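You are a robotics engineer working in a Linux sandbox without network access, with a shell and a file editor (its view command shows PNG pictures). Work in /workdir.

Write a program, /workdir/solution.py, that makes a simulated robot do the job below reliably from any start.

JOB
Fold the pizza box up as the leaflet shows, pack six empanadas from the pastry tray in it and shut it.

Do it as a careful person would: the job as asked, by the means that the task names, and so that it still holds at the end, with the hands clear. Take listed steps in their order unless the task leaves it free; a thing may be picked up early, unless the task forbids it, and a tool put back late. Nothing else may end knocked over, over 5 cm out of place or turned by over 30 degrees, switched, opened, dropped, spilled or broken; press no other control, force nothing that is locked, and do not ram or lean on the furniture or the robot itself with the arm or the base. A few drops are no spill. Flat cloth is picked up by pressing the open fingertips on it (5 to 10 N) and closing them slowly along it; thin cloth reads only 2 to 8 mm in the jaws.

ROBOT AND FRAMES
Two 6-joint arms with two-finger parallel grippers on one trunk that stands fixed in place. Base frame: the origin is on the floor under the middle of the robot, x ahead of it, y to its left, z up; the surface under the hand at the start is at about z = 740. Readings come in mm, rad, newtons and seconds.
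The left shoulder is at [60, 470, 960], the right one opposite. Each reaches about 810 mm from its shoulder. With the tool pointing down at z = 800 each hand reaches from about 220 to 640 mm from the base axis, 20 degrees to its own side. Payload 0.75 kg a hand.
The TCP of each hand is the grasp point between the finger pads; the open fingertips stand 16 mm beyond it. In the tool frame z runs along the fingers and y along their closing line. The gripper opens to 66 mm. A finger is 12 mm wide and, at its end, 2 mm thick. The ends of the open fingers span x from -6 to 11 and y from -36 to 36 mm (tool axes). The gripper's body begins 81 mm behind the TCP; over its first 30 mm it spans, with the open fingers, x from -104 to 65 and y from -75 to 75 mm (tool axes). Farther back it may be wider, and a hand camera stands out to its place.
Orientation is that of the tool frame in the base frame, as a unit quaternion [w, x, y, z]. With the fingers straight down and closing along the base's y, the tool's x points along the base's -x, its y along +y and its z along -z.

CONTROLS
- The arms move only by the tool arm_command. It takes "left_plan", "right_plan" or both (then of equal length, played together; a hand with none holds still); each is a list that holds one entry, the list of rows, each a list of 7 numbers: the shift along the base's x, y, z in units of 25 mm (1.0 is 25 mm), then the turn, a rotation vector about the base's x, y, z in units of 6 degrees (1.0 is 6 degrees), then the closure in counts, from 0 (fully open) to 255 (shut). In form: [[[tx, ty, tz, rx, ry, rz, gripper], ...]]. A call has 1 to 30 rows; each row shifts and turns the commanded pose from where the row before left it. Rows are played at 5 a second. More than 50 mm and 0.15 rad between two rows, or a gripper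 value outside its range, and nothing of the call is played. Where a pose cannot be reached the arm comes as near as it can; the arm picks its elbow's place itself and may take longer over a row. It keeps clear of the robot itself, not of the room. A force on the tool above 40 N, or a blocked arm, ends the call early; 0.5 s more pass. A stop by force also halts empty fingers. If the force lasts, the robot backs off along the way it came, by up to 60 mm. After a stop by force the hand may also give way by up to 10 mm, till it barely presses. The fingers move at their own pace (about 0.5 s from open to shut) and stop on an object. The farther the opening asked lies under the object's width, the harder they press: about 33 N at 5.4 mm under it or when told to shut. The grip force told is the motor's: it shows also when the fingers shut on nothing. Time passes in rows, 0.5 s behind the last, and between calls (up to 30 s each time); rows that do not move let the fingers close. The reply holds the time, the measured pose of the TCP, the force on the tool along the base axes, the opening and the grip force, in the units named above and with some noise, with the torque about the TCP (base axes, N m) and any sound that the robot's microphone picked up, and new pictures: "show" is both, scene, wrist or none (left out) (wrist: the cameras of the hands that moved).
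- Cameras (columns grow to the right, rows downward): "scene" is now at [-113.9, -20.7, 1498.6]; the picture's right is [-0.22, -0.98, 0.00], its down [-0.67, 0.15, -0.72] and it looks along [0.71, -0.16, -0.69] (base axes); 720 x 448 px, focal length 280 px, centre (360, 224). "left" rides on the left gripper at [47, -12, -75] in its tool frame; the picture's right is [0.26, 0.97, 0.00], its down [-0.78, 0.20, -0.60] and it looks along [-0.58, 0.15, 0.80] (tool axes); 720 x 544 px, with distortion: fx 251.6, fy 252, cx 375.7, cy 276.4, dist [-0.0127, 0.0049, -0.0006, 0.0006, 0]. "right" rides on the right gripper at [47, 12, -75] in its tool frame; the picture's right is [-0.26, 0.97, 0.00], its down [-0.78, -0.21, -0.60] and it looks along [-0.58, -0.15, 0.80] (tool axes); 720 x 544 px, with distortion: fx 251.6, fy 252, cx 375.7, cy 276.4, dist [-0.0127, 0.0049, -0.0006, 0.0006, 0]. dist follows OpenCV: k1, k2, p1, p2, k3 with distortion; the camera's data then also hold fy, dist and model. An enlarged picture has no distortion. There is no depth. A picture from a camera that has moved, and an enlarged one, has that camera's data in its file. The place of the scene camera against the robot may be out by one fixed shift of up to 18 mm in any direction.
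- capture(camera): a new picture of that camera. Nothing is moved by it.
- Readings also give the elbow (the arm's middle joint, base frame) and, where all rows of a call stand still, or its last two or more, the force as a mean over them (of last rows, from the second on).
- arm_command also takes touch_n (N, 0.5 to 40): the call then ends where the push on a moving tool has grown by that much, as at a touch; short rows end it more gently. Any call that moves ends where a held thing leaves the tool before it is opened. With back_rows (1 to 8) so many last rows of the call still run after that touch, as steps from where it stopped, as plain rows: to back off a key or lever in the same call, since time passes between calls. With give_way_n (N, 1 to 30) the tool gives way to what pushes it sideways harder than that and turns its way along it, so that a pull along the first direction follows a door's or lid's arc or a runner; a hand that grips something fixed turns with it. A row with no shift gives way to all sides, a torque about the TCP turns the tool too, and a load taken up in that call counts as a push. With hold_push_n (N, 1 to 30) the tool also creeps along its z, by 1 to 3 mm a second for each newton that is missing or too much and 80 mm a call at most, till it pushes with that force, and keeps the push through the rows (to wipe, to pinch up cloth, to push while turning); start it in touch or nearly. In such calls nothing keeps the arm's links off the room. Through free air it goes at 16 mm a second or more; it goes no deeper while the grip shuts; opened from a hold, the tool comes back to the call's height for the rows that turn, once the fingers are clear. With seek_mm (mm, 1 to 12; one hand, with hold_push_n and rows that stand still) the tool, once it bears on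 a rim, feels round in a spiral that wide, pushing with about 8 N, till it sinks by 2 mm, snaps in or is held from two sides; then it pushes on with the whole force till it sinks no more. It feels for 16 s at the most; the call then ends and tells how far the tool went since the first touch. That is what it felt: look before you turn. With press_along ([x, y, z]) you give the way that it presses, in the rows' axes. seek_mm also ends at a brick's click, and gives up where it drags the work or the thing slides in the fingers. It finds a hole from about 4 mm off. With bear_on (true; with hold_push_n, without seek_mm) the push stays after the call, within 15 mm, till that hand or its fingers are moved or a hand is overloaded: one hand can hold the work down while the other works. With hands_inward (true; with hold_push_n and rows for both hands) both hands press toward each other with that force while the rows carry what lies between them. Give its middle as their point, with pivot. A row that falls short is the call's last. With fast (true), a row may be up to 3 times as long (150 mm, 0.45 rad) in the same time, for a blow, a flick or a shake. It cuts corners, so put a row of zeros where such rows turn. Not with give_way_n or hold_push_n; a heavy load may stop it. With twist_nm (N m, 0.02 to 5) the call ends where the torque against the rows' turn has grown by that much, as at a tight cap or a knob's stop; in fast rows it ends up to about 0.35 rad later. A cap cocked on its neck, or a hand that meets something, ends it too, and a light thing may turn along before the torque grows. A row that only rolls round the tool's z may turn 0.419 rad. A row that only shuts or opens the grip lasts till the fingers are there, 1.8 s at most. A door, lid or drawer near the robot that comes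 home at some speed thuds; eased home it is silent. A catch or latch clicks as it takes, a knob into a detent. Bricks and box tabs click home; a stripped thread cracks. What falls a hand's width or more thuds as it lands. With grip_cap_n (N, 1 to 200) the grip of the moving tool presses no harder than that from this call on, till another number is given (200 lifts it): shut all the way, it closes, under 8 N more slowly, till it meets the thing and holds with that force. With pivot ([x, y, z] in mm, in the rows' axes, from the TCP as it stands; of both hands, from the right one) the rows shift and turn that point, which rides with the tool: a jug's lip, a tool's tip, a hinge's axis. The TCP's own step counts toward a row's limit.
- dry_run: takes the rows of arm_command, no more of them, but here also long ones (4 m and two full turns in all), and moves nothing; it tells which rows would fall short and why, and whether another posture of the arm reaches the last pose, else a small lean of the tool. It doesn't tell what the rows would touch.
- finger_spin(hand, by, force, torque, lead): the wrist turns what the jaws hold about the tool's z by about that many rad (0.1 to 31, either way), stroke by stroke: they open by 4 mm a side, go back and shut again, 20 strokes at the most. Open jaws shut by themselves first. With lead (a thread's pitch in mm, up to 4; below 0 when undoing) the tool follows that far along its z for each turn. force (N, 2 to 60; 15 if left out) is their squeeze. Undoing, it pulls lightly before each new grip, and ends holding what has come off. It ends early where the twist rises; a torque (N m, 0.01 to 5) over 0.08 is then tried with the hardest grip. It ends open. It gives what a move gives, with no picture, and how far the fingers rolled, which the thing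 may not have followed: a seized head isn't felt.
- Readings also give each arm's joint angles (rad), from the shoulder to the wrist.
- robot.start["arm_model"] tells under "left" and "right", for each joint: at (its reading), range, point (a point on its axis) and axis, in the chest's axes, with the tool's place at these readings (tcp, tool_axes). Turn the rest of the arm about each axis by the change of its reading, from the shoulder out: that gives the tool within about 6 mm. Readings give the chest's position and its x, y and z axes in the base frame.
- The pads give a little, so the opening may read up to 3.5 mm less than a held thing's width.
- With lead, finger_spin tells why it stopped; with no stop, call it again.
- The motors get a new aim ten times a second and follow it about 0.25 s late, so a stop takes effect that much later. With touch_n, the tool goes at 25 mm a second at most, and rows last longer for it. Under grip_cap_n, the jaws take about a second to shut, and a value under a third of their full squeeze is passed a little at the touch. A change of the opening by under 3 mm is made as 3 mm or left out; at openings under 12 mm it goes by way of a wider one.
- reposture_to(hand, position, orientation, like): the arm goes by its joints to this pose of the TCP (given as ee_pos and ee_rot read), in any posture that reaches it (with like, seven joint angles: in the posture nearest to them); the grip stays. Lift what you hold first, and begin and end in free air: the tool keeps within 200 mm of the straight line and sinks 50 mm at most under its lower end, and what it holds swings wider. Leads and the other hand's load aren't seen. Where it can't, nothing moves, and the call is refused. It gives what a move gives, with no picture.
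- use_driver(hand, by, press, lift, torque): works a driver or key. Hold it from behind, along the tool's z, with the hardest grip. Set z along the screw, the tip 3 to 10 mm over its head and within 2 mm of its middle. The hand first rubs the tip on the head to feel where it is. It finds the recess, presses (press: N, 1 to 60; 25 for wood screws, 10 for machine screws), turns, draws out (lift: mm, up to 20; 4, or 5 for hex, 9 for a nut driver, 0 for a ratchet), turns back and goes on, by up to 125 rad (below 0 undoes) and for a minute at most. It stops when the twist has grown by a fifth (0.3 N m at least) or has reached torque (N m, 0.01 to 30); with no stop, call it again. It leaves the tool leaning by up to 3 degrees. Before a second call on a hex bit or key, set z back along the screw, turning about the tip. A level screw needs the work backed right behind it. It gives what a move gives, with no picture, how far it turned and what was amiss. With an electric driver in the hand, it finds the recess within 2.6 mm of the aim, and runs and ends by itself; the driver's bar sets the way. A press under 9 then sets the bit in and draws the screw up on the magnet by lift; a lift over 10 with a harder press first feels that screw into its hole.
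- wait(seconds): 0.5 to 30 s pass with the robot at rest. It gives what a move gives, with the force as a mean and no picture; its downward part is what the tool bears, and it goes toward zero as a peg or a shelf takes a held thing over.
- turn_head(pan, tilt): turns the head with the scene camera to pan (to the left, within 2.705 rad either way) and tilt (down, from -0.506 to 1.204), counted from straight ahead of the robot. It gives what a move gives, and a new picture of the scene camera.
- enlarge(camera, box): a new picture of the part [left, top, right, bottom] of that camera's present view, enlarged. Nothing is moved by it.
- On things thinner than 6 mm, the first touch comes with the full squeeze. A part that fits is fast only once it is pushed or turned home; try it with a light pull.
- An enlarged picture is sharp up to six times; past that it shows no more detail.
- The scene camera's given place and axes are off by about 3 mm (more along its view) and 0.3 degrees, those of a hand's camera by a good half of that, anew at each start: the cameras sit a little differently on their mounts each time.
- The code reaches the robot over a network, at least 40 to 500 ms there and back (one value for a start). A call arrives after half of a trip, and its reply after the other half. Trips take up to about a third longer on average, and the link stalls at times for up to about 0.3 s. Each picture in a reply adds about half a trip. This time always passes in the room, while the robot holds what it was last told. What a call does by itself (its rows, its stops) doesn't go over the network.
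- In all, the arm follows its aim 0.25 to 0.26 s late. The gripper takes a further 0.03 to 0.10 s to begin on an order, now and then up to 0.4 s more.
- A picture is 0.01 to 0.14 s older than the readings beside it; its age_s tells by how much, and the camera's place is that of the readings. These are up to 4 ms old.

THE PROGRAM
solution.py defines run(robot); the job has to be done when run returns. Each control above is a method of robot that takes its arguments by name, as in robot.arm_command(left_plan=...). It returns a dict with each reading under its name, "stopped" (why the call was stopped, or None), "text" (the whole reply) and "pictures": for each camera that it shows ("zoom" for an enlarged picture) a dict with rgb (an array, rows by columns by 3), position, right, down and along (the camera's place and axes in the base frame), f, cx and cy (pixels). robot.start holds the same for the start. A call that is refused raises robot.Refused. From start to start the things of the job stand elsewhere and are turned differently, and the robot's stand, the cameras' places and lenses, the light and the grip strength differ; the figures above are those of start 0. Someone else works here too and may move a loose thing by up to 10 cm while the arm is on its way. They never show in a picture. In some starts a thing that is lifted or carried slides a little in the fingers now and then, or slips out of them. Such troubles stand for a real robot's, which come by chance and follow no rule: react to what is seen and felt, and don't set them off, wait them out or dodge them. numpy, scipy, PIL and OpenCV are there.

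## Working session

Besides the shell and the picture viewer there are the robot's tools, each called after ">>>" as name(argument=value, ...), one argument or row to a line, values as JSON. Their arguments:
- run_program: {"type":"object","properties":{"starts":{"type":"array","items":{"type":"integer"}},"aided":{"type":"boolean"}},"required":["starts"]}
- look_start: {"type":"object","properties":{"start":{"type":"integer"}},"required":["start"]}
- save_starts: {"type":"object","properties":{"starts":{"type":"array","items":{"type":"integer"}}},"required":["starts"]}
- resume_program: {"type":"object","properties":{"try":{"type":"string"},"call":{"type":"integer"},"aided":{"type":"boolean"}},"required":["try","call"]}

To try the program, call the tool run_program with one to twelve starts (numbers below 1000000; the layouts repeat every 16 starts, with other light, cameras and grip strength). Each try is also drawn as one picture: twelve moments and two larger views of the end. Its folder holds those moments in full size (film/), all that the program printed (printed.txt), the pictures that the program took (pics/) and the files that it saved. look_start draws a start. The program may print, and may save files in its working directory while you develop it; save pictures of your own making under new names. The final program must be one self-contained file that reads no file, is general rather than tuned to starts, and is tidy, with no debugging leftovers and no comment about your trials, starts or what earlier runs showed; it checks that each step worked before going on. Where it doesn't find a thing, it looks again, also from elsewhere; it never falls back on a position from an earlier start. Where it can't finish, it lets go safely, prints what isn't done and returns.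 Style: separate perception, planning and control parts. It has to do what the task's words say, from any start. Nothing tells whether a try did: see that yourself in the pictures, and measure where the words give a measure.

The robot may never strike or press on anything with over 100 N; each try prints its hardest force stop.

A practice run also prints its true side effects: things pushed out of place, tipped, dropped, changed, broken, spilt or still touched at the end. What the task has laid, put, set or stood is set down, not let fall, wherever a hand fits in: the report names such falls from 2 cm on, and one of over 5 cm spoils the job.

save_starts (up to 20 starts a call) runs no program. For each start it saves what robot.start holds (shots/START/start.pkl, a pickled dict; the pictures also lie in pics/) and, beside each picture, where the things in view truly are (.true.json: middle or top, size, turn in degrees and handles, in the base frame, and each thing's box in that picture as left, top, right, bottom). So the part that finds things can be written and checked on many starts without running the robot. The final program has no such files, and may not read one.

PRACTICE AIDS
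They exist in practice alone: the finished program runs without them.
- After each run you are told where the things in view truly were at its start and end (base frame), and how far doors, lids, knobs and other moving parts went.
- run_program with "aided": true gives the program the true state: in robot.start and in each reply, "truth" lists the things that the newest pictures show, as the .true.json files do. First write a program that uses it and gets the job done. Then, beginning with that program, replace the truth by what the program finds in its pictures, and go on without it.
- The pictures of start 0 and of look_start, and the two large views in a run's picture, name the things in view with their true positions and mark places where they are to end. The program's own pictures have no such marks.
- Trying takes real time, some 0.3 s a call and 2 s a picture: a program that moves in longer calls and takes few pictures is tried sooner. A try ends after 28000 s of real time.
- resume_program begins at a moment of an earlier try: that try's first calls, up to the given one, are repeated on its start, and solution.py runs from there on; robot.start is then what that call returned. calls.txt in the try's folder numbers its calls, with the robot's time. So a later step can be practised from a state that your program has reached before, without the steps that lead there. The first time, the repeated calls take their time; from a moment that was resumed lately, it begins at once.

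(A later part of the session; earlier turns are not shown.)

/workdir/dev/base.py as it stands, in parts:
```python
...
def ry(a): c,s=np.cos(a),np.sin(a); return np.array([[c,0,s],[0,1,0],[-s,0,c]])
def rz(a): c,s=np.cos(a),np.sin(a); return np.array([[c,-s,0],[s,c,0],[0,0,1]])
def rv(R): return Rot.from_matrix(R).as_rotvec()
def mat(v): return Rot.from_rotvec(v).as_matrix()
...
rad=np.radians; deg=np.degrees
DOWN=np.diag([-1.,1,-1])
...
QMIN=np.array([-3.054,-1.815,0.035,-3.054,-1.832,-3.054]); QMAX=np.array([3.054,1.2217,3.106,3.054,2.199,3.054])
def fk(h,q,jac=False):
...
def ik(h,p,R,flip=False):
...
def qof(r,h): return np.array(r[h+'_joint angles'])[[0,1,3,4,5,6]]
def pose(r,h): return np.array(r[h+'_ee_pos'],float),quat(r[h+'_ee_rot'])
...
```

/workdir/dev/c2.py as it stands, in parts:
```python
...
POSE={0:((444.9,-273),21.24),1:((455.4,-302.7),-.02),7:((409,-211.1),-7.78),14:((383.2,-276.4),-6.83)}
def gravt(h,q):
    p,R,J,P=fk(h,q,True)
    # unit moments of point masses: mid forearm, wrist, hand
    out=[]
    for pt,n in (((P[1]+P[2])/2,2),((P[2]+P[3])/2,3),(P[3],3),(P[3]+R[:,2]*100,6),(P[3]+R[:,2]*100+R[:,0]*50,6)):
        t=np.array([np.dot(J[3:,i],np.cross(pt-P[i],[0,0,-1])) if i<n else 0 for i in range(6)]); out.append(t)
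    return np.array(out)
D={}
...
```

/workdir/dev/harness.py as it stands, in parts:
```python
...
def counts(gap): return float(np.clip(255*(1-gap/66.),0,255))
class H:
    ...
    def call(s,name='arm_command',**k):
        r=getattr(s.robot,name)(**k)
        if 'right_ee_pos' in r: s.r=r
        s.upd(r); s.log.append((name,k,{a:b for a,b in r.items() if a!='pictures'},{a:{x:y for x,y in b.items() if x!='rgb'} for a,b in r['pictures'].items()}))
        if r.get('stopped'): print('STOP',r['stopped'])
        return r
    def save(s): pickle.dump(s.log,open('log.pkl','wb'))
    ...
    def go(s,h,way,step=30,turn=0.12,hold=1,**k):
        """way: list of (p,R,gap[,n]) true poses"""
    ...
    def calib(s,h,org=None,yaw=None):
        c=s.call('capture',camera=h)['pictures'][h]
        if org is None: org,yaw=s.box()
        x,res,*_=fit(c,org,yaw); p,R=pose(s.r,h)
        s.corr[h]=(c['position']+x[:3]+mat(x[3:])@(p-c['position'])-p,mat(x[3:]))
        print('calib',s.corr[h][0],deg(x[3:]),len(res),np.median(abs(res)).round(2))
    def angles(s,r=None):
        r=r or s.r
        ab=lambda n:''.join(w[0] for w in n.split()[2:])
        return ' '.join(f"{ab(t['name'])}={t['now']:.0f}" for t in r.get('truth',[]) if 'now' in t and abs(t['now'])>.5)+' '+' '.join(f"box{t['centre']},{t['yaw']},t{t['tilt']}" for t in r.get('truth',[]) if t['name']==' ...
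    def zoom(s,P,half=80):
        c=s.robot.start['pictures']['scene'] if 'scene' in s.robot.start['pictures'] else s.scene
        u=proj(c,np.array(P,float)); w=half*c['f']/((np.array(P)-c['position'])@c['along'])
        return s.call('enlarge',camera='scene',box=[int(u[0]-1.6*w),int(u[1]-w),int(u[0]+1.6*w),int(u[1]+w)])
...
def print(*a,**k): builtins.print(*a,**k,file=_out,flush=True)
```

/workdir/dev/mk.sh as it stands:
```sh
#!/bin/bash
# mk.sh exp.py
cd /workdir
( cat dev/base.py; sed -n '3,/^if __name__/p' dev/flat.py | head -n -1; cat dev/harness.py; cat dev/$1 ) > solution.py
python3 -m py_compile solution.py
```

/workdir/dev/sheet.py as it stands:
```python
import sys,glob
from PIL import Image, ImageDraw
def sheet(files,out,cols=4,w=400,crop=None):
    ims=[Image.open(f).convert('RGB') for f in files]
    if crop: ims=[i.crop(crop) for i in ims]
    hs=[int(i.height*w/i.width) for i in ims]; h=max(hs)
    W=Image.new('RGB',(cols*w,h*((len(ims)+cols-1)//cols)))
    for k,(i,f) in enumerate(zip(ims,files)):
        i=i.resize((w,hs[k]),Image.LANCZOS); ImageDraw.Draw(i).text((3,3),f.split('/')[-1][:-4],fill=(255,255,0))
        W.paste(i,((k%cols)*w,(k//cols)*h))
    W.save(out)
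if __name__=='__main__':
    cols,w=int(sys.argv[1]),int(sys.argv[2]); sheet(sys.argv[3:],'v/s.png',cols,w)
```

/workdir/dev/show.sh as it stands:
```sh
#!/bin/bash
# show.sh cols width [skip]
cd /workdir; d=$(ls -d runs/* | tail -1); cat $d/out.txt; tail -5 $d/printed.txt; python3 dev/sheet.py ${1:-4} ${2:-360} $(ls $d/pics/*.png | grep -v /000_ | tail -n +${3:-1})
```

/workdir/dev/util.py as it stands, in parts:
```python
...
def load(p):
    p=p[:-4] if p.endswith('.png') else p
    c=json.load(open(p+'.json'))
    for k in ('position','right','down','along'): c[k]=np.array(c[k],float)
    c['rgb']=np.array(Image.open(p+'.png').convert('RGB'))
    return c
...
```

```bash
cd /workdir; python3 dev/c2.py dq,base,flex,back,tool,trot | cut -c1-260; cat > dev/c3.py <<'E'
from c2 import *
for (s,h),L in D.items():
    E=np.array([deg(d['q']-d['qc']) for d in L]); 
    G=np.array([(lambda G:G[0]*.8+G[1]*.6+G[2]*.4+G[3]*.8)(gravt(h,d['q'])) for d in L])
    print(s,h[0],'q-qc mean',E.mean(0),'sd',E.std(0), 'dp',np.mean([d['p']-fk(h,d['qc'])[0] for d in L],0),np.std([d['p']-fk(h,d['qc'])[0] for d in L],0))
L=D[0,'right']
for d in L[:20]: print(d['q'],deg(d['q']-d['qc']),d['p']-fk('right',d['qc'])[0])
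E
python3 dev/c3.py
```

```text
['dq', 'base', 'flex', 'back', 'tool', 'trot']
0 r 41 mad [0.7 0.7 0.8 0.5 0.6 0.3]  dq[-0.6 -0.   0.3  1.2  3.2 -1.9] base[9.  0.3 0.4] flex[-0.  -0.7  0.2  0. ] back[0. 0.] tool[0.7 1.9 1.1] trot[ 0.1 -0. ]
0 l 26 mad [0.5 0.5 0.5 0.4 0.3 0.4]  dq[ 1.2  0.1  1.  -2.7  1.1 -0. ] base[7.2 0.9 3. ] flex[ 0.3 -1.3  0.2  0.2] back[-0.   0.1] tool[-2.3 -0.   1.3] trot[-0.1 -0.1]
1 r 45 mad [0.6 0.5 0.6 0.3 0.5 0.3]  dq[-0.7 -0.5  1.4  2.  -1.9  0.9] base[-6.  -2.4 -1.2] flex[ 0.2 -1.4 -0.3  0. ] back[-0. -0.] tool[ 0.9 -0.2  0.8] trot[-0.2  0.1]
1 l 30 mad [1.  0.3 0.4 0.2 0.5 0.3]  dq[ 0.1  0.3  0.4 -0.2 -1.1  0.7] base[-2.4  2.   5.8] flex[-0.  -0.3  0.1  0.2] back[ 0. -0.] tool[-0.3  0.8  4.5] trot[0.  0.1]
7 r 45 mad [0.9 0.5 0.5 0.3 0.6 0.3]  dq[ 0.4  0.8 -0.7 -2.4  0.5 -1.9] base[-2.2  2.5  1.1] flex[-0.2  0.1  0.3 -0.2] back[-0.1  0.1] tool[1.3 1.5 0.9] trot[0. 0.]
7 l 28 mad [0.8 0.3 0.6 0.4 0.6 0.3]  dq[ 0.8  0.   1.2 -2.3 -0.3 -0.9] base[ 0.  -0.2  4. ] flex[ 0.3 -1.4  0.2  0.4] back[-0.  -0.1] tool[-0.3  1.9  5.1] trot[ 0.  -0.1]
14 r 42 mad [0.9 0.7 0.8 0.6 0.6 0.4]  dq[-0.  -0.1  0.5  0.2  1.3  2.4] base[3.6 0.2 0.6] flex[-0.  -0.7  0.3  0.3] back[ 0. -0.] tool[-0.2  0.1  5.2] trot[ 0.1 -0.1]
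14 l 30 mad [0.7 0.2 0.4 0.2 0.3 0.3]  dq[-0.   1.  -0.9 -0.1 -3.5 -2.3] base[-9.3 -0.5  4.6] flex[-0.4  1.4  0.  -0.1] back[0. 0.] tool[ 2.6  0.9 -3.2] trot[-0.1  0.1]
0 r q-qc mean [ 0.08 -0.34  0.39 -0.39  0.56  0.26] sd [0.48 0.88 0.92 1.34 0.86 1.44] dp [-2.58 -1.94  0.56] [1.41 2.07 4.79]
0 l q-qc mean [ 0.12  0.57  0.15 -0.7   0.28  0.67] sd [0.35 1.23 1.41 1.31 1.08 1.15] dp [-1.34  2.28 -7.45] [1.64 1.2  8.3 ]
1 r q-qc mean [ 0.04 -0.    0.23 -0.11  0.32  0.16] sd [0.52 1.09 0.91 1.37 0.96 1.37] dp [-2.38 -0.29 -1.65] [1.7  1.84 6.76]
1 l q-qc mean [ 0.03  0.53  0.09 -0.39  0.35  0.5 ] sd [0.33 1.21 1.3  1.56 1.28 1.58] dp [-0.75  1.82 -6.81] [1.28 1.36 8.83]
7 r q-qc mean [-0.04 -0.07 -0.17 -0.11  0.88  0.49] sd [0.5  1.74 2.31 1.46 1.72 1.68] dp [-2.34 -1.43  0.36] [1.9  1.46 6.89]
7 l q-qc mean [ 0.18  0.55  0.36 -1.29  0.22  1.32] sd [0.28 1.48 2.02 2.14 1.53 2.16] dp [-2.    2.51 -8.09] [1.93 1.43 8.76]
14 r q-qc mean [-0.22  0.49 -0.61  0.3   1.61 -0.21] sd [0.36 1.16 1.22 1.49 1.18 1.39] dp [-2.4  -1.42 -0.58] [1.89 2.2  5.67]
14 l q-qc mean [ 0.01  0.43  0.36 -0.55  0.55  0.68] sd [0.34 1.41 1.64 1.78 1.42 1.72] dp [-2.02  3.3  -7.37] [1.73 2.   8.65]
[0.34 0.15 2.06 0.41 0.54 2.21] [ 0.9   0.66 -0.42 -3.87  0.82  4.12] [-3.46  0.52 -5.85]
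[ 0.27  0.65  1.27 -0.15  1.92  2.86] [ 0.46 -0.57  0.65 -0.74  0.64 -0.34] [-3.81 -0.22  3.84]
[ 0.37  0.71  1.21 -0.06  1.78  2.65] [ 0.37 -0.64  0.69 -1.04  0.95  0.42] [-4.41 -2.55  4.46]
[-0.28 -0.27  2.44  0.24  0.64  1.36] [ 0.48 -0.23 -0.33 -1.59  0.96  1.93] [-1.54  0.39  1.27]
[ 1.06  0.44  1.8  -0.24  1.44  0.12] [-0.41 -1.24  0.87  1.08  0.25 -0.19] [-3.37 -3.47  4.63]
[ 0.16  0.68  1.46  0.12  1.78 -0.38] [-0.35 -1.07  1.33  0.55  0.17 -0.22] [-5.04 -1.15  4.5 ]
[ 1.01  0.83  0.9  -0.3   1.92  0.34] [-0.36 -0.86  1.07  0.81 -0.25 -0.4 ] [-1.11 -2.67  2.05]
[-0.15 -0.02  2.37  0.63  0.55 -0.07] [-0.23 -0.06  0.2   0.59  1.   -0.62] [-3.32  1.82 -0.59]
[ 0.81  0.43  1.96 -0.99  0.33  1.04] [-0.36 -1.49  1.52  2.84 -0.43 -3.35] [-5.44 -6.04  2.81]
[-0.69  0.12  2.29  0.88  0.97  2.78] [ 0.4   0.2  -1.11 -2.93  1.21  2.89] [-2.49  0.5   0.06]
[ 0.77  0.57  1.25 -0.07  1.35  2.18] [ 0.4  -0.85  1.06 -0.95  0.08  1.07] [-3.36 -2.83  2.34]
[ 0.32  0.73  1.17 -0.24  1.81  2.37] [ 0.65 -0.53  1.   -0.63  0.22 -0.12] [-4.47  1.43  1.7 ]
[ 0.02  0.1   2.13 -0.21  0.87  2.44] [ 0.94  0.67 -0.14 -1.45  1.33  1.34] [-3.74  1.2  -3.06]
[ 0.92  0.88  0.86 -0.19  1.91  2.6 ] [ 0.31 -0.54  0.95 -1.    0.4  -0.48] [-1.9  -3.47  2.33]
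[ 0.98  0.67  1.29 -0.62  1.23  1.27] [-0.14  1.17  0.97  0.04 -0.55  0.08] [ -1.88  -4.27 -15.67]
[ 0.55  0.11  2.04 -0.04  1.1  -0.19] [-0.44  0.64 -0.37  0.99  1.14 -0.82] [-2.4  -0.91 -1.83]
[ 0.65  0.49  1.53 -0.29  1.68  0.11] [-0.43 -1.11  0.51  0.87  0.32 -0.79] [-2.69 -1.81  5.35]
[ 0.79  0.2   2.2  -0.12  0.75  0.37] [-0.8  -0.11  0.17  1.12  0.82 -1.76] [-1.51 -4.6  -0.23]
[0.54 0.46 1.49 0.13 1.62 0.67] [-0.15 -1.44  1.11  0.04 -0.23 -0.24] [-2.65 -2.58  5.54]
[ 0.64  0.45  1.58 -0.39  0.99 -0.02] [-0.74  1.28 -0.29  2.09  0.72 -2.01] [ -2.63  -3.49 -11.64]
```

```bash
cd /workdir; cat > dev/c4.py <<'E'
from c2 import *
for s in POSE:
  for h in ('right','left'):
    L=[d for d in pickle.load(open(f'runs/006_start{s}/data.pkl','rb')) if d['h']==h]
    A=[];y=[];jj=[]
    for a,d in zip(L,L[1:]):
        qc=ik(h,*d['cmd']); dq=qc-ik(h,*a['cmd']); q=qof(d['r'],h); G=gravt(h,q); tau=(G[0]*.8+G[1]*.6+G[2]*.4+G[3]*.8)/np.array([1,700,450,60,60,30])
        p,R,J,P=fk(h,q,True); Ji=np.linalg.inv(J)
        for i in range(6):
            if abs(dq[i])<.08: continue
            row=np.zeros(24); row[i]=-np.sign(dq[i]); row[6+i]=-np.sign(dq[i])*abs(tau[i]); row[12+i]=tau[i]; row[18:21]=deg(Ji[i,:3]); row[21:]=Ji[i,3:]
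            A.append(row); y.append(deg(q-qc)[i]); jj.append(i)
    A=np.array(A);y=np.array(y);jj=np.array(jj)
    x=np.linalg.solve(A.T@A+1e-4*np.eye(24),A.T@y); r=y-A@x
    print(s,h[0],'lag',x[:6],'lag*tau',x[7:11],'sag',x[13:17],'off',x[18:],'res',np.array([r[jj==i].std() for i in range(6)]))
E
python3 dev/c4.py
```

```text
0 r lag [ 0.15  0.11  0.39 -0.44  0.26 -0.1 ] lag*tau [ 0.77  0.29  0.57 -0.22] sag [0.41 1.   2.07 0.62] off [ 1.03 -1.68  5.95 -0.13 -0.05 -0.09] res [0.45 0.35 0.59 1.04 0.73 1.12]
0 l lag [ 0.2   1.01 -0.96  0.36  0.27 -0.21] lag*tau [ 0.36  1.68  0.69 -0.36] sag [ 1.71  0.48 -0.83 -1.85] off [-0.13  0.51 15.78 -0.14 -0.7   0.01] res [0.27 0.46 0.91 0.95 0.9  0.88]
1 r lag [ 0.14 -0.15 -0.43  0.56  0.27 -0.19] lag*tau [ 1.12  1.1  -2.95 -1.41] sag [0.49 0.99 2.3  1.98] off [ 0.41  0.62  4.73 -0.09  0.14 -0.01] res [0.46 0.49 0.75 1.09 0.9  1.12]
1 l lag [ 0.26 -1.24 -6.6   0.56  0.24 -0.15] lag*tau [ 1.83  7.3  -0.34  0.6 ] sag [ 1.11  0.16 -0.67 -0.46] off [-0.97 -0.83  8.67 -0.04 -0.77 -0.73] res [0.2  0.4  0.96 1.3  1.   1.27]
7 r lag [ 0.26 -0.59 -0.81 -0.07  0.1  -0.08] lag*tau [1.65 2.08 0.76 1.47] sag [0.51 1.49 0.83 0.66] off [ 2.31 -0.76  9.18  0.21  0.2  -0.37] res [0.4  0.66 1.01 0.9  1.13 0.89]
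7 l lag [0.27 2.41 0.04 0.52 0.84 0.01] lag*tau [-0.5   0.94  0.37 -0.23] sag [ 2.07  0.67 -0.63 -2.41] off [-2.47 -1.88 21.46 -0.52 -1.35 -0.27] res [0.23 0.5  0.79 1.15 1.1  1.  ]
14 r lag [-0.04  1.07 -0.79 -0.03  0.64  0.23] lag*tau [ 0.22  1.58  0.79 -1.2 ] sag [1.33 1.73 0.72 0.17] off [ 5.9   4.93 14.7   1.21 -0.9  -0.06] res [0.41 0.49 0.79 0.82 1.12 0.66]
14 l lag [ 0.1  -1.04  2.25 -0.69  0.43 -0.65] lag*tau [ 1.57 -1.64  1.98 -0.  ] sag [ 0.15 -0.16 -1.7  -2.44] off [ -2.85   7.9  -10.89   2.35   1.32  -0.44] res [0.34 0.66 1.2  1.29 1.24 1.36]
```

```bash
cd /workdir; cat > dev/e4.py <<'E'
def run(robot):
    S=H(robot); h='right'
    def travel(q1,st=0.05,hold=1):
        q0=ik(h,*S.cmd[h]); n=int(np.ceil(max(abs(q1-q0).max()/st,1)))
        S.go(h,[(*fk(h,q0+(q1-q0)*(i+1)/n),66,1) for i in range(n)],hold=hold)
        print(deg(q1-q0),'|',deg(qof(S.r,h)-q1),'|',pose(S.r,h)[0]-S.cmd[h][0],S.r['right_force'])
    q=ik(h,np.array([450,-350,880.]),DOWN); travel(q)
    for i in range(6):
        for d in (8,-8,-8,8):
            q=q.copy(); q[i]+=rad(d); travel(q)
    print('slow')
    for d in (8,-8,-8,8):
        q=q+rad(d)*np.array([1,.5,-1,1,1,1]); travel(q,.01)
    print('fast')
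    for d in (16,-16,-16,16):
        q=q+rad(d)*np.array([1,.5,-1,1,1,1]); travel(q,.07)
    for k in range(2): travel(q,hold=10)
    S.call('wait',seconds=3); travel(q)
E
dev/mk.sh e4.py
```

```text
(no output)
```

>>> run_program(
  starts=[0],
)

```text
start 0: the program ran to its end; ended at 70 s after 37 calls; force stops 0; side effects: none; picture: runs/007_start0/film.png
truly, at the start (base frame, mm): pizza box middle [445.0, -273.0, 741.0], turned -159.0 degrees; empanada middle [450.0, 221.0, 758.0], turned -95.0 degrees; pizza box inside top [445.0, -274.0, 743.0], turned -159.0 degrees; empanada middle [360.0, 110.0, 758.0], turned -96.0 degrees; empanada middle [443.0, 105.0, 758.0], turned -90.0 degrees; empanada middle [367.0, 226.0, 758.0], turned -89.0 degrees; empanada middle [526.0, 100.0, 758.0], turned -97.0 degrees; empanada middle [533.0, 216.0, 758.0], turned -91.0 degrees; pastry tray middle [447.0, 163.0, 746.0], turned -93.0 degrees; pizza box right front ear middle [254.0, -200.0, 741.0], turned to 0.0 degrees (shut 90.0, open 0.0); pizza box inner wall middle [375.0, -95.0, 741.0], turned to 0.0 degrees (shut 90.0, open 0.0); pizza box wall top middle [385.0, -120.0, 741.0], turned to -0.0 degrees (shut 90.0, open 0.0); pizza box front wall middle [395.0, -146.0, 741.0], turned to -0.0 degrees (shut 90.0, open 0.0); pizza box right side middle [304.0, -328.0, 741.0], turned to 0.0 degrees (shut 90.0, open 0.0); pizza box left front ear middle [535.0, -90.0, 741.0], turned to 0.0 degrees (shut 90.0, open 0.0)
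truly, at the end (base frame, mm): pizza box middle [445.0, -273.0, 741.0], turned -159.0 degrees; empanada middle [450.0, 221.0, 758.0], turned -95.0 degrees; pizza box inside top [445.0, -274.0, 743.0], turned -159.0 degrees; empanada middle [360.0, 110.0, 758.0], turned -96.0 degrees; empanada middle [443.0, 105.0, 758.0], turned -90.0 degrees; empanada middle [367.0, 226.0, 758.0], turned -89.0 degrees; empanada middle [526.0, 100.0, 758.0], turned -97.0 degrees; empanada middle [533.0, 216.0, 758.0], turned -91.0 degrees; pizza box back wall middle [495.0, -400.0, 741.0], turned to -0.0 degrees (shut 90.0, open 0.0); pizza box right back ear middle [354.0, -454.0, 741.0], turned to 0.0 degrees (shut 90.0, open 0.0); pizza box right side middle [304.0, -328.0, 741.0], turned to 0.0 degrees (shut 90.0, open 0.0); pizza box left back ear middle [635.0, -344.0, 741.0], turned to 0.0 degrees (shut 90.0, open 0.0); pizza box lid middle [542.0, -522.0, 741.0], turned to 0.0 degrees (shut 90.0, open 0.0); pizza box left side middle [586.0, -218.0, 741.0], turned to 0.0 degrees (shut 90.0, open 0.0); pastry tray middle [447.0, 163.0, 746.0], turned -93.0 degrees; pizza box front wall middle [395.0, -146.0, 741.0], turned to -0.0 degrees (shut 90.0, open 0.0)
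truly, parts that move: pizza box right front ear turns from 90 (shut) to 0 (open) degrees: 0 at the start, 0 to 0 on the way, 0 at the end; pizza box inner wall turns from 90 (shut) to 0 (open) degrees: 0 at the start, 0 to 0 on the way, 0 at the end; pizza box wall top turns from 90 (shut) to 0 (open) degrees: -0 at the start, -0 to -0 on the way, -0 at the end; pizza box front wall turns from 90 (shut) to 0 (open) degrees: -0 at the start, -0 to -0 on the way, -0 at the end; pizza box right side turns from 90 (shut) to 0 (open) degrees: 0 at the start, 0 to 0 on the way, 0 at the end; pizza box left front ear turns from 90 (shut) to 0 (open) degrees: 0 at the start, 0 to 0 on the way, 0 at the end; pizza box back wall turns from 90 (shut) to 0 (open) degrees: -0 at the start, -0 to -0 on the way, -0 at the end; pizza box right back ear turns from 90 (shut) to 0 (open) degrees: 0 at the start, 0 to 0 on the way, 0 at the end
```

```bash
cd /workdir; cat $(ls -d runs/* | tail -1)/out.txt
```

```text
[-43.15   3.05  32.52   0.04 -36.33 -43.03] | [-0.49 -0.95 -0.26  0.69  0.83 -1.12] | [ 0.3 -1.9  8. ] [1.9, 0.6, 2.2]
[ 8.  0.  0. -0. -0.  0.] | [-0.92 -0.89  0.31  1.09  0.03 -1.29] | [ 0.4  -3.11  4.4 ] [1.9, 0.3, 2.3]
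[-8.  0. -0.  0. -0. -0.] | [-0.32 -0.89  0.43  0.92  0.26 -1.12] | [-2.  -0.4  4.3] [-1.1, 0.1, 0.2]
[-8.  0.  0. -0. -0. -0.] | [-0.28 -0.95  0.54  0.92  0.31 -1.12] | [-3.01 -0.15  4.8 ] [-2.9, 0.1, 0.1]
[8. 0. 0. 0. 0. 0.] | [-0.89 -0.89  0.43  1.2   0.31 -1.29] | [-1.7 -3.7  4.3] [-2.4, -0.3, 0.6]
[-0.  8.  0. -0. -0. -0.] | [-0.83 -1.38  0.71  0.97  0.14 -1.12] | [-0.96 -2.66  6.91] [0.1, -0.1, 1.2]
[ 0. -8.  0. -0.  0.  0.] | [-0.6   1.12  0.6   0.8   0.26 -0.83] | [ -5.4  -3.8 -10.5] [2.2, 0.3, -1.4]
[-0. -8.  0. -0. -0. -0.] | [-0.6   1.15  0.43  0.8   0.54 -0.72] | [ -3.65  -2.61 -10.07] [-0.4, -0.6, -3.4]
[0. 8. 0. 0. 0. 0.] | [-0.49 -1.06  0.54  0.97  0.26 -0.89] | [-2.1 -1.5  5. ] [-2.6, -1.1, 0.5]
[-0.  0.  8. -0. -0. -0.] | [-0.49 -0.95  0.1   0.97  0.26 -0.89] | [ 0.02 -0.21  5.2 ] [1.5, -0.5, 1.0]
[ 0.  0. -8. -0. -0. -0.] | [-0.49 -0.95  0.83  0.92  0.26 -0.83] | [-3.4 -2.4  3.5] [-4.7, -1.8, -0.7]
[-0.  0. -8. -0. -0. -0.] | [-0.6  -0.77  0.52  1.09  0.26 -1.  ] | [-2.97 -2.    2.52] [-4.8, -1.0, -0.6]
[ 0.  0.  8. -0.  0. -0.] | [-0.6  -0.66  0.14  0.97  0.31 -1.  ] | [-0.2 -1.2  4.1] [1.2, -0.2, 0.5]
[-0.  0.  0.  8. -0. -0.] | [-0.6  -0.66  0.2   0.59  0.43 -0.89] | [-0.89 -2.43  3.73] [0.3, 0.7, 0.2]
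[-0.  0.  0. -8.  0. -0.] | [-0.49 -0.66  0.2   1.2   0.54 -0.72] | [-1.7 -0.7  3.7] [0.5, 0.4, 1.0]
[-0.  0.  0. -8. -0. -0.] | [-0.6  -0.66  0.2   1.18  0.43 -1.17] | [-2.4  -1.46  2.83] [1.1, 0.7, 1.1]
[-0.  0.  0.  8. -0. -0.] | [-0.6  -0.66  0.2   0.8   0.43 -1.  ] | [-1.5 -2.5  3.1] [-0.2, -0.9, 0.2]
[-0.  0.  0. -0.  8. -0.] | [-0.6  -0.66  0.31  0.92 -0.18 -1.  ] | [-0.34 -1.63  2.76] [1.5, 1.2, 0.1]
[-0.  0.  0. -0. -8. -0.] | [-0.6  -0.66  0.31  0.97  0.43 -1.12] | [-2.3 -2.3  2.7] [3.1, -0.1, 1.5]
[-0.  0.  0. -0. -8. -0.] | [-0.6  -0.66  0.43  1.2   0.75 -1.12] | [-3.36 -2.57  2.26] [0.4, 0.1, -0.1]
[-0.  0.  0. -0.  8. -0.] | [-0.6  -0.66  0.43  1.09  0.03 -0.89] | [-1.  -1.5  2.5] [-0.5, 0.0, 0.2]
[-0.  0.  0. -0. -0.  8.] | [-0.49 -0.66  0.43  0.8   0.14 -0.92] | [-2.  -1.4  2.3] [2.7, 1.0, 1.5]
[-0.  0.  0. -0. -0. -8.] | [-0.49 -0.66  0.43  0.97  0.31 -0.6 ] | [-2.8 -1.3  2.2] [2.0, 1.0, 0.9]
[-0.  0.  0. -0. -0. -8.] | [-0.49 -0.66  0.43  0.97  0.31 -0.79] | [-2.8 -1.3  2.2] [-0.9, -1.0, 1.8]
[-0.  0.  0. -0. -0.  8.] | [-0.49 -0.66  0.43  0.97  0.54 -1.17] | [-3.4 -1.7  2.2] [-1.1, -0.3, 1.4]
slow
[ 8.  4. -8.  8.  8.  8.] | [-0.58 -1.05  1.15  0.48 -0.24 -0.92] | [-2.64 -4.13  2.86] [-4.1, -2.5, 0.0]
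[-8. -4.  8. -8. -8. -8.] | [-0.49  0.95  0.03  0.92  0.54 -0.89] | [-3.2 -1.7 -6.6] [5.3, 1.5, -0.8]
[-8. -4.  8. -8. -8. -8.] | [-0.39  0.76 -0.3   1.41  1.15 -1.43] | [-3.72 -0.11 -4.66] [6.3, 1.3, -1.2]
[ 8.  4. -8.  8.  8.  8.] | [-0.72 -1.06  0.71  0.69  0.31 -1.12] | [-2.9 -3.6  4.5] [-5.5, -2.1, -0.5]
fast
[ 16.   8. -16.  16.  16.  16.] | [-0.79 -1.04  1.24  0.27 -0.45 -0.5 ] | [-0.06 -5.68  2.34] [-4.2, -3.3, -1.1]
[-16.  -8.  16. -16. -16. -16.] | [-0.83  0.54  0.31  1.09  0.66 -1.17] | [-3.9 -3.9 -5.3] [4.8, 2.6, -1.2]
[-16.  -8.  16. -16. -16. -16.] | [-0.7   0.47 -0.28  2.31  1.13 -2.31] | [-4.09 -0.08 -3.37] [5.1, 0.4, -0.9]
[ 16.   8. -16.  16.  16.  16.] | [-0.72 -1.17  1.11  0.69 -0.15 -1.17] | [-3.6 -4.1  2.9] [-4.4, -2.0, 0.4]
[-0.  0.  0.  0. -0. -0.] | [-0.72 -1.17  1.11  0.69 -0.15 -1.17] | [-3.6 -4.1  2.8] [-5.4, -1.6, -0.1]
[-0.  0.  0.  0. -0. -0.] | [-0.72 -1.17  1.11  0.69 -0.15 -1.17] | [-3.6 -4.1  2.8] [-3.7, -1.2, -0.4]
[-0.  0.  0.  0. -0. -0.] | [-0.72 -1.17  1.11  0.69 -0.15 -1.17] | [-3.6 -4.1  2.8] [-3.8, -1.7, -0.1]
```

```bash
cd /workdir; sed -i 's/row\[21:\]=Ji\[i,3:\]/row[21:]=Ji[i,3:]@R/' dev/c4.py; python3 dev/c4.py
```

```text
0 r lag [0.13 0.21 0.47 0.13 0.29 0.22] lag*tau [ 0.83  0.01  0.29 -0.1 ] sag [1.07 0.52 0.31 0.28] off [ 0.28 -0.43  8.59 -1.01 -0.56 -0.09] res [0.13 0.16 0.29 0.14 0.22 0.25]
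0 l lag [0.13 0.63 1.02 0.16 0.18 0.22] lag*tau [ 0.44 -0.59  0.01 -0.02] sag [1.29 0.09 0.28 0.47] off [ 0.33 -0.28  8.13  0.77 -0.8   0.01] res [0.07 0.14 0.3  0.24 0.26 0.23]
1 r lag [0.14 0.34 0.27 0.16 0.14 0.19] lag*tau [ 0.71  0.11 -0.02  0.14] sag [ 1.15  0.37  0.51 -0.03] off [ 0.13  1.07  7.77 -1.01 -0.78 -0.15] res [0.14 0.19 0.25 0.15 0.22 0.22]
1 l lag [ 0.18 -0.63  0.53  0.1   0.35  0.16] lag*tau [ 1.33 -0.1   0.05 -0.35] sag [1.07 0.61 0.22 0.02] off [ 2.13 -0.64  9.42  0.73 -0.9  -0.11] res [0.09 0.26 0.47 0.23 0.28 0.3 ]
7 r lag [0.32 1.04 1.12 0.02 0.08 0.16] lag*tau [ 0.15 -0.98  0.39  0.32] sag [ 1.86 -0.87  0.28  0.09] off [-2.77 -2.79 13.14 -1.02 -0.47  0.3 ] res [0.26 0.26 0.47 0.26 0.37 0.39]
7 l lag [ 0.19  0.92 -0.06  0.17  0.17  0.25] lag*tau [0.35 0.57 0.13 0.11] sag [ 1.61 -0.5   0.7   0.59] off [-1.38  1.89  8.52  0.41 -0.97 -0.19] res [0.12 0.15 0.3  0.26 0.23 0.33]
14 r lag [0.2  0.73 0.05 0.2  0.11 0.14] lag*tau [ 0.52  0.56 -0.09  0.16] sag [1.32 0.16 0.46 0.2 ] off [-0.87 -0.37  8.81 -0.93 -0.75 -0.09] res [0.17 0.26 0.38 0.21 0.21 0.22]
14 l lag [ 0.19 -0.23 -1.27  0.27  0.17  0.18] lag*tau [ 1.2   1.91 -0.19  0.1 ] sag [1.33 0.21 0.42 0.17] off [ 0.23  0.83  9.63  1.   -0.62 -0.04] res [0.11 0.21 0.41 0.33 0.25 0.35]
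```

```bash
cd /workdir; cat > dev/ctl.py <<'E'
def gravity(h,q):
    p,R,J,P=fk(h,q,True); tau=np.zeros(6)
    for pt,n,m in (((P[1]+P[2])/2,2,.8),((P[2]+P[3])/2,3,.6),(P[3],3,.4),(P[3]+R[:,2]*100,6,.8)):
        tau[:n]+=m*np.sum(J[3:,:n].T*np.cross(pt-P[:n],[0,0,-1]),1)
    return tau/[1,700,450,60,60,30]
LAG0=rad([.17,.3,.42,.16,.2,.2]); LAG1=rad([0,.75,0,0,0,0]); SAG=rad([0,1.15,.35,.35,.25,0])
class Arm:
    def __init__(s,S,h,par):
        s.S=S; s.h=h; s.dq=rad(par[:6]); s.base=np.array(par[6:9]); s.flex=rad(np.r_[0,par[9:13],0])
        s.q=qof(S.r,h); s.sg=np.zeros(6); s.cmd=fk(h,s.q-SAG*gravity(h,s.q)); s.gap=66.; s.bias=(np.zeros(3),np.eye(3)); s.flip=False
        s.goal=s.true()
    def q_read(s):
        p,R=pose(s.S.r,s.h); q=qof(s.S.r,s.h); p0,R0,J,_=fk(s.h,q,True)
        e=np.r_[p-p0,rv(R@R0.T)*100]; J=J*np.r_[1,1,1,100,100,100][:,None]*np.r_[1,1,1,.01,.01,.01][:,None]
        return q+np.linalg.solve(J[:3].T@J[:3]+np.eye(6)*1e4,J[:3].T@e[:3])
    def true(s):
        q=s.q_read(); p,R=fk(s.h,q+s.dq+s.flex*gravity(s.h,q)); return p+s.base,R
    def joints(s,p,R):
        q=ik(s.h,p-s.base,R,s.flip)
        if q is None or (q<QMIN+.04).any() or (q>QMAX-.04).any(): raise RuntimeError(f'out of reach {p} {q}')
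        return q-s.dq-s.flex*gravity(s.h,q)
    def row(s,q,gap,F=None):
        s.sg=np.clip(s.sg+(q-s.q)/rad(.08),-1,1); s.q=q; tau=gravity(s.h,q)
        qc=q+(LAG0+LAG1*abs(tau))*s.sg-SAG*tau
        p,R=fk(s.h,qc); p=p-s.bias[0]; R=R@s.bias[1].T
        if F is not None: p=p+F
        r=[*map(float,(p-s.cmd[0])/25),*map(float,deg(rv(R@s.cmd[1].T))/6),counts(gap)]; s.cmd=(p,R); s.gap=gap
        return r
    def rows(s,way,step=25,turn=.1,hold=1):
        rows=[]
        for w in way:
            p,R,g=w[:3]; p0,R0=s.goal; g0=s.gap; d=p-p0; a=rv(R@R0.T)
            n=w[3] if len(w)>3 else max(1,int(np.ceil(max(np.linalg.norm(d)/step,np.linalg.norm(a)/turn))))
            for i in range(1,n+1): rows.append(s.row(s.joints(p0+d*i/n,mat(a*i/n)@R0),g0+(g-g0)*i/n))
            s.goal=(np.array(p,float),R)
        return rows+[[0]*6+[counts(s.gap)]]*hold
    def play(s,rows,show=None,**k):
        for i in range(0,len(rows),30):
            kk=dict(k)
            if show and i+30>=len(rows): kk['show']=show
            r=s.S.call(**{s.h+'_plan':[rows[i:i+30]]},**kk)
            if r['stopped']:
                s.cmd=pose(r,s.h); s.bias=(np.zeros(3),np.eye(3)); s.q=s.q_read(); s.goal=s.true(); break
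        return r
    def learn(s):
        p,R=fk(s.h,s.q_read()); p0,R0=fk(s.h,s.q)
        s.bias=(s.bias[0]+p-p0,R0.T@R@s.bias[1])
    def go(s,way,step=25,turn=.1,hold=1,free=False,**k):
        r=s.play(s.rows(way,step,turn,hold),**k)
        if free and not r['stopped']: s.learn()
        return r
    def travel(s,p,R,gap=None,**k):
        q0=s.joints(*s.goal); q1=s.joints(p,R); gap=s.gap if gap is None else gap; n=2
        while True:
            pp=[fk(s.h,q0+(q1-q0)*i/n) for i in range(n+1)]
            if all(np.linalg.norm(a[0]-b[0])<30 and np.linalg.norm(rv(a[1]@b[1].T))<.12 for a,b in zip(pp,pp[1:])): break
            n+=1
        rows=[s.row(q0+(q1-q0)*i/n,gap) for i in range(1,n+1)]; s.goal=(np.array(p,float),R)
        r=s.play(rows+[[0]*6+[counts(gap)]],**k)
        if not r['stopped']: s.learn()
        return r
    def tips(s):
        p,R=s.true(); g=s.S.r[s.h+'_finger_gap']; return p+R@[0,-g/2,16],p+R@[0,g/2,16]
PAR={(0,'right'):[-.6,0,.3,1.2,3.2,-1.9,9,.3,.4,0,-.7,.2,0],(0,'left'):[1.2,.1,1,-2.7,1.1,0,7.2,.9,3,.3,-1.3,.2,.2],
 (7,'right'):[.4,.8,-.7,-2.4,.5,-1.9,-2.2,2.5,1.1,-.2,.1,.3,-.2],(7,'left'):[.8,0,1.2,-2.3,-.3,-.9,0,-.2,4,.3,-1.4,.2,.4]}
E
sed -i 's#cat dev/harness.py;#cat dev/harness.py dev/ctl.py;#' dev/mk.sh
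cat > dev/e2.py <<'E'
def run(robot):
    S=H(robot); h='right'; A=Arm(S,h,PAR[0,h])
    org,yaw=np.array([444.9,-273,740]),21.24; B=rz(rad(yaw)); W=lambda x,y,z:org+B@[x,y,z]
    def tool(a,roll,gap):
        R=B@ry(rad(roll))@rz(rad(90))@DOWN   # tool y = -X(box)
        return W(*a)+R@[0,gap/2,-16],R,gap
    def rep(n):
        a,b=[B.T@(t-org) for t in A.tips()]
        print(n,'A',a,'B',b,'gap',S.r['right_finger_gap'],S.r['right_finger_force'],'F',B.T@S.r['right_force'],S.angles())
    A.travel(*tool((-113,0,60),-1,66)); rep('hover')
    A.go([tool((-113,0,25),-1,66)],free=True); rep('hover'); S.calib(h,org,yaw); print(S.true(h)[0]-A.true()[0],deg(rv(S.true(h)[1]@A.true()[1].T)))
    for z in (10,4,1,-1):
        A.go([tool((-113,0,z),-1,66)],hold=3,free=z>5); rep(f'z{z}')
    for g in (62,58):
        A.go([tool((-113,0,-1),-1,g)],hold=3,grip_cap_n=10,show='wrist'); rep(f'g{g}')
    for roll in (3,8,15,22,30):
        A.go([tool((-113,0,-1),roll,58)],hold=2,turn=0.03,show='wrist'); rep(f'roll{roll}')
    S.zoom(W(-150,0,20),100)
    A.go([tool((-113,0,-1),30,66)],hold=3,show='wrist'); rep('open')
    A.go([tool((-113,0,80),30,66)],hold=3,show='wrist'); rep('up')
    S.save()
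E
dev/mk.sh e2.py
```

```text
(no output)
```

>>> run_program(
  starts=[0],
  aided=true,
)

```text
start 0: the program ran to its end; ended at 28 s after 17 calls; force stops 0; side effects: none; picture: runs/008_start0/film.png
truly, at the start (base frame, mm): pizza box middle [445.0, -273.0, 741.0], turned -159.0 degrees; empanada middle [450.0, 221.0, 758.0], turned -95.0 degrees; pizza box inside top [445.0, -274.0, 743.0], turned -159.0 degrees; empanada middle [360.0, 110.0, 758.0], turned -96.0 degrees; empanada middle [443.0, 105.0, 758.0], turned -90.0 degrees; empanada middle [367.0, 226.0, 758.0], turned -89.0 degrees; empanada middle [526.0, 100.0, 758.0], turned -97.0 degrees; empanada middle [533.0, 216.0, 758.0], turned -91.0 degrees; pastry tray middle [447.0, 163.0, 746.0], turned -93.0 degrees; pizza box right front ear middle [254.0, -200.0, 741.0], turned to 0.0 degrees (shut 90.0, open 0.0); pizza box inner wall middle [375.0, -95.0, 741.0], turned to 0.0 degrees (shut 90.0, open 0.0); pizza box wall top middle [385.0, -120.0, 741.0], turned to -0.0 degrees (shut 90.0, open 0.0); pizza box front wall middle [395.0, -146.0, 741.0], turned to -0.0 degrees (shut 90.0, open 0.0); pizza box right side middle [304.0, -328.0, 741.0], turned to 0.0 degrees (shut 90.0, open 0.0); pizza box left front ear middle [535.0, -90.0, 741.0], turned to 0.0 degrees (shut 90.0, open 0.0)
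truly, at the end (base frame, mm): pizza box middle [452.0, -270.0, 741.0], turned -159.0 degrees; empanada middle [450.0, 221.0, 758.0], turned -95.0 degrees; pizza box inside top [452.0, -271.0, 743.0], turned -159.0 degrees; empanada middle [360.0, 110.0, 758.0], turned -96.0 degrees; empanada middle [443.0, 105.0, 758.0], turned -90.0 degrees; empanada middle [367.0, 226.0, 758.0], turned -89.0 degrees; empanada middle [526.0, 100.0, 758.0], turned -97.0 degrees; empanada middle [533.0, 216.0, 758.0], turned -91.0 degrees; pizza box right side middle [311.0, -324.0, 742.0], turned to 0.0 degrees (shut 90.0, open 0.0); pizza box right front ear middle [261.0, -196.0, 742.0], turned to 0.0 degrees (shut 90.0, open 0.0); pizza box right back ear middle [359.0, -450.0, 742.0], turned to 0.1 degrees (shut 90.0, open 0.0); pizza box front wall middle [403.0, -142.0, 742.0], turned to 0.0 degrees (shut 90.0, open 0.0); pizza box back wall middle [501.0, -397.0, 741.0], turned to 0.0 degrees (shut 90.0, open 0.0); pizza box wall top middle [393.0, -116.0, 742.0], turned to -0.0 degrees (shut 90.0, open 0.0); pastry tray middle [447.0, 163.0, 746.0], turned -93.0 degrees; pizza box inner wall middle [383.0, -91.0, 742.0], turned to -0.0 degrees (shut 90.0, open 0.0)
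truly, parts that move: pizza box right front ear turns from 90 (shut) to 0 (open) degrees: 0 at the start, 0 to 0 on the way, 0 at the end; pizza box inner wall turns from 90 (shut) to 0 (open) degrees: 0 at the start, 0 to 0 on the way, -0 at the end; pizza box wall top turns from 90 (shut) to 0 (open) degrees: -0 at the start, -0 to -0 on the way, -0 at the end; pizza box front wall turns from 90 (shut) to 0 (open) degrees: -0 at the start, -0 to -0 on the way, 0 at the end; pizza box right side turns from 90 (shut) to 0 (open) degrees: 0 at the start, 0 to 10.6 on the way, 0 at the end; pizza box left front ear turns from 90 (shut) to 0 (open) degrees: 0 at the start, 0 to 0 on the way, 0 at the end; pizza box right back ear turns from 90 (shut) to 0 (open) degrees: 0 at the start, 0 to 0.1 on the way, 0.1 at the end; pizza box back wall turns from 90 (shut) to 0 (open) degrees: -0 at the start, -0 to -0 on the way, 0 at the end
```

```bash
cd /workdir; dev/show.sh 5 288 2
```

```text
hover A [-112.64   -1.35   58.26] B [-178.53   -1.26   56.74] gap 65.9 0.1 F [ 5.04  0.83 -1.7 ]  box[445.0, -273.0, 741.0],-159.0,t0
hover A [-112.66   -1.05   23.41] B [-178.55   -1.     22.29] gap 65.9 0.1 F [0.8  0.12 3.  ]  box[445.0, -273.0, 741.0],-159.0,t0
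calib [  0.51 -11.83   1.53] [-0.61 -0.67  0.39] 130 0.27
[ 0.03 -5.47  1.49] [ 0.69 -3.62  0.1 ]
z10 A [-113.01   -0.73   11.15] B [-178.9    -0.46   10.19] gap 65.9 0.0 F [1.26 0.48 1.1 ]  box[445.0, -273.0, 741.0],-159.0,t0
z4 A [-113.04    0.86    3.61] B [-178.92    0.56    2.43] gap 65.9 0.1 F [ 0.83 -1.18  5.1 ]  box[445.0, -273.0, 741.0],-159.0,t0
z1 A [-112.9     0.77    3.4 ] B [-177.99    0.5     2.05] gap 65.1 0.0 F [-4.25 -0.71 15.7 ]  box[445.0, -273.0, 741.0],-159.0,t0
z-1 A [-111.99    0.98    3.18] B [-176.77    0.77    1.5 ] gap 64.8 0.0 F [-6.95 -1.59 22.4 ]  box[446.0, -273.0, 741.0],-159.0,t0
g62 A [-109.97    1.24    3.41] B [-173.45    1.23    1.68] gap 63.5 4.7 F [-11.21  -2.08  20.  ]  box[448.0, -271.0, 741.0],-159.0,t0
g58 A [-108.9     1.53    3.39] B [-170.97    1.52    1.59] gap 62.1 9.4 F [-11.2   -1.76  20.  ]  box[451.0, -270.0, 741.0],-159.0,t0
roll3 A [-107.81    2.61    3.44] B [-168.77    2.59    5.52] gap 61.0 9.5 F [-7.51 -1.37 16.  ] rs=4 box[452.0, -269.0, 741.0],-159.0,t0
roll8 A [-107.64    2.98    3.68] B [-167.72    2.85   10.79] gap 60.5 8.3 F [-6.97 -3.3  17.2 ] rs=11 box[452.0, -269.0, 741.0],-159.0,t0
roll15 A [-108.01    3.18    3.86] B [-164.18    3.03   17.52] gap 57.8 0.0 F [-2.58 -0.29 12.1 ]  box[452.0, -269.0, 741.0],-159.0,t0
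roll22 A [-107.57    3.28    4.16] B [-161.56    3.12   24.78] gap 57.8 0.1 F [-2.06 -0.6  11.3 ]  box[452.0, -269.0, 741.0],-159.0,t0
roll30 A [-107.51    3.3     4.38] B [-157.85    3.07   32.17] gap 57.5 0.0 F [-1.63 -0.87 13.3 ]  box[452.0, -269.0, 741.0],-159.0,t0
open A [-107.33    3.23    5.02] B [-165.04    3.04   36.22] gap 65.6 0.0 F [6.67 1.16 2.8 ]  box[452.0, -269.0, 741.0],-159.0,t0
up A [-112.72    2.88   80.32] B [-169.57    2.66  113.05] gap 65.6 0.2 F [-0.38  1.22 -2.3 ]  box[452.0, -270.0, 741.0],-159.0,t0
```

View /workdir/v/s.png

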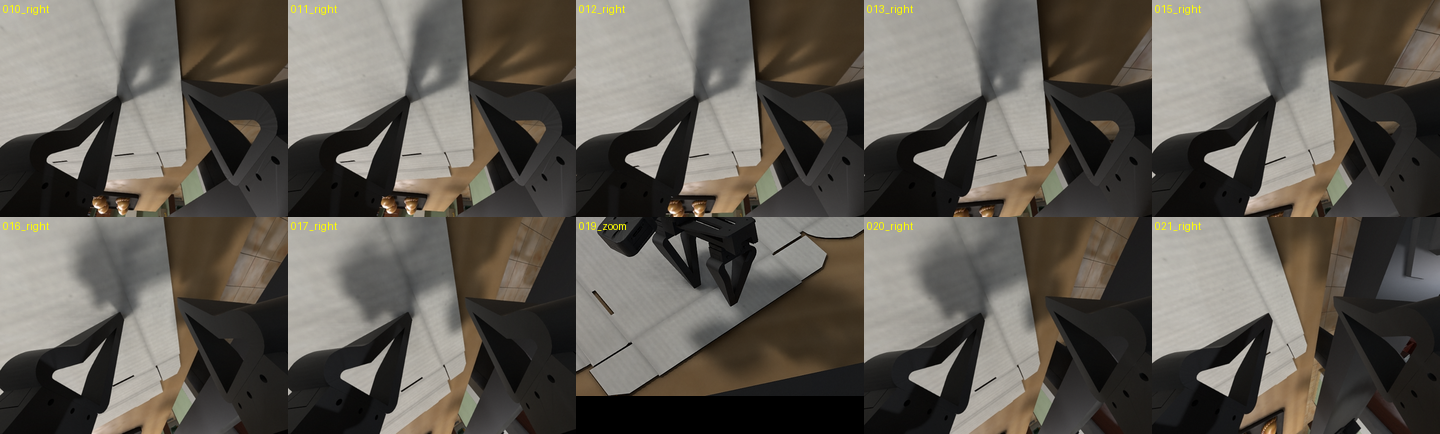

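```bash
cd /workdir; cat > dev/e2.py <<'E'
def run(robot):
    S=H(robot); h='right'; A=Arm(S,h,PAR[0,h])
    org,yaw=np.array([444.9,-273,740]),21.24; B=rz(rad(yaw)); W=lambda x,y,z:org+B@[x,y,z]
    def tool(a,roll,gap):
        R=B@ry(rad(roll))@rz(rad(90))@DOWN   # tool y = -X(box)
        return W(*a)+R@[0,gap/2,-16],R,gap
    def rep(n):
        a,b=[B.T@(t-org) for t in A.tips()]
        print(n,'A',a,'B',b,'gap',S.r['right_finger_gap'],S.r['right_finger_force'],'F',B.T@S.r['right_force'],S.angles())
    A.travel(*tool((-113,0,60),-2.3,66))
    A.go([tool((-113,0,25),-2.3,66)],free=True)
    A.go([tool((-113,0,10),-2.3,66)],free=True)
    A.go([tool((-113,0,-1),-2.3,66)],hold=2,step=4); rep('down')
    A.go([tool((-113,0,-1),-2.3,56)],hold=4,grip_cap_n=15); rep('shut')
    A.go([tool((-110,0,-2),35,54)],hold=0,turn=0.07,show='wrist'); rep('roll')
    S.zoom(W(-150,0,20),100)
    A.go([tool((-110,0,-2),45,52)],hold=0,turn=0.07,show='wrist'); rep('roll')
    A.go([tool((-110,0,-1),45,66)],hold=3,show='wrist'); rep('open')
    A.go([tool((-110,0,-1),-5,66)],hold=3,show='wrist'); rep('back')
    S.zoom(W(-150,0,20),100)
    S.save()
E
dev/mk.sh e2.py
```

```text
(no output)
```

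>>> run_program(
  starts=[0],
  aided=true,
)

```text
start 0: the program ran to its end; ended at 19 s after 11 calls; force stops 0; side effects: none; picture: runs/009_start0/film.png
truly, at the start (base frame, mm): pizza box middle [445.0, -273.0, 741.0], turned -159.0 degrees; empanada middle [450.0, 221.0, 758.0], turned -95.0 degrees; pizza box inside top [445.0, -274.0, 743.0], turned -159.0 degrees; empanada middle [360.0, 110.0, 758.0], turned -96.0 degrees; empanada middle [443.0, 105.0, 758.0], turned -90.0 degrees; empanada middle [367.0, 226.0, 758.0], turned -89.0 degrees; empanada middle [526.0, 100.0, 758.0], turned -97.0 degrees; empanada middle [533.0, 216.0, 758.0], turned -91.0 degrees; pastry tray middle [447.0, 163.0, 746.0], turned -93.0 degrees; pizza box right front ear middle [254.0, -200.0, 741.0], turned to 0.0 degrees (shut 90.0, open 0.0); pizza box inner wall middle [375.0, -95.0, 741.0], turned to 0.0 degrees (shut 90.0, open 0.0); pizza box wall top middle [385.0, -120.0, 741.0], turned to -0.0 degrees (shut 90.0, open 0.0); pizza box front wall middle [395.0, -146.0, 741.0], turned to -0.0 degrees (shut 90.0, open 0.0); pizza box right side middle [304.0, -328.0, 741.0], turned to 0.0 degrees (shut 90.0, open 0.0); pizza box left front ear middle [535.0, -90.0, 741.0], turned to 0.0 degrees (shut 90.0, open 0.0)
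truly, at the end (base frame, mm): pizza box middle [458.0, -268.0, 741.0], turned -160.0 degrees; empanada middle [450.0, 221.0, 758.0], turned -95.0 degrees; pizza box inside top [459.0, -270.0, 743.0], turned -160.0 degrees; empanada middle [360.0, 110.0, 758.0], turned -96.0 degrees; empanada middle [443.0, 105.0, 758.0], turned -90.0 degrees; empanada middle [367.0, 226.0, 758.0], turned -89.0 degrees; empanada middle [526.0, 100.0, 758.0], turned -97.0 degrees; empanada middle [533.0, 216.0, 758.0], turned -91.0 degrees; pizza box right side middle [317.0, -321.0, 742.0], turned to 0.1 degrees (shut 90.0, open 0.0); pizza box right front ear middle [269.0, -192.0, 742.0], turned to 0.1 degrees (shut 90.0, open 0.0); pizza box right back ear middle [364.0, -448.0, 742.0], turned to 0.1 degrees (shut 90.0, open 0.0); pizza box front wall middle [411.0, -140.0, 742.0], turned to 0.0 degrees (shut 90.0, open 0.0); pizza box back wall middle [506.0, -396.0, 742.0], turned to 0.0 degrees (shut 90.0, open 0.0); pizza box wall top middle [401.0, -114.0, 742.0], turned to -0.0 degrees (shut 90.0, open 0.0); pizza box inner wall middle [391.0, -89.0, 742.0], turned to 0.0 degrees (shut 90.0, open 0.0); pastry tray middle [447.0, 163.0, 746.0], turned -93.0 degrees
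truly, parts that move: pizza box right front ear turns from 90 (shut) to 0 (open) degrees: 0 at the start, 0 to 0.1 on the way, 0.1 at the end; pizza box inner wall turns from 90 (shut) to 0 (open) degrees: 0 at the start, 0 to 0 on the way, 0 at the end; pizza box wall top turns from 90 (shut) to 0 (open) degrees: -0 at the start, -0 to -0 on the way, -0 at the end; pizza box front wall turns from 90 (shut) to 0 (open) degrees: -0 at the start, -0 to -0 on the way, 0 at the end; pizza box right side turns from 90 (shut) to 0 (open) degrees: 0 at the start, 0 to 0.1 on the way, 0.1 at the end; pizza box left front ear turns from 90 (shut) to 0 (open) degrees: 0 at the start, 0 to 0 on the way, 0 at the end; pizza box right back ear turns from 90 (shut) to 0 (open) degrees: 0 at the start, 0 to 0.1 on the way, 0.1 at the end; pizza box back wall turns from 90 (shut) to 0 (open) degrees: -0 at the start, -0 to -0 on the way, 0 at the end
```

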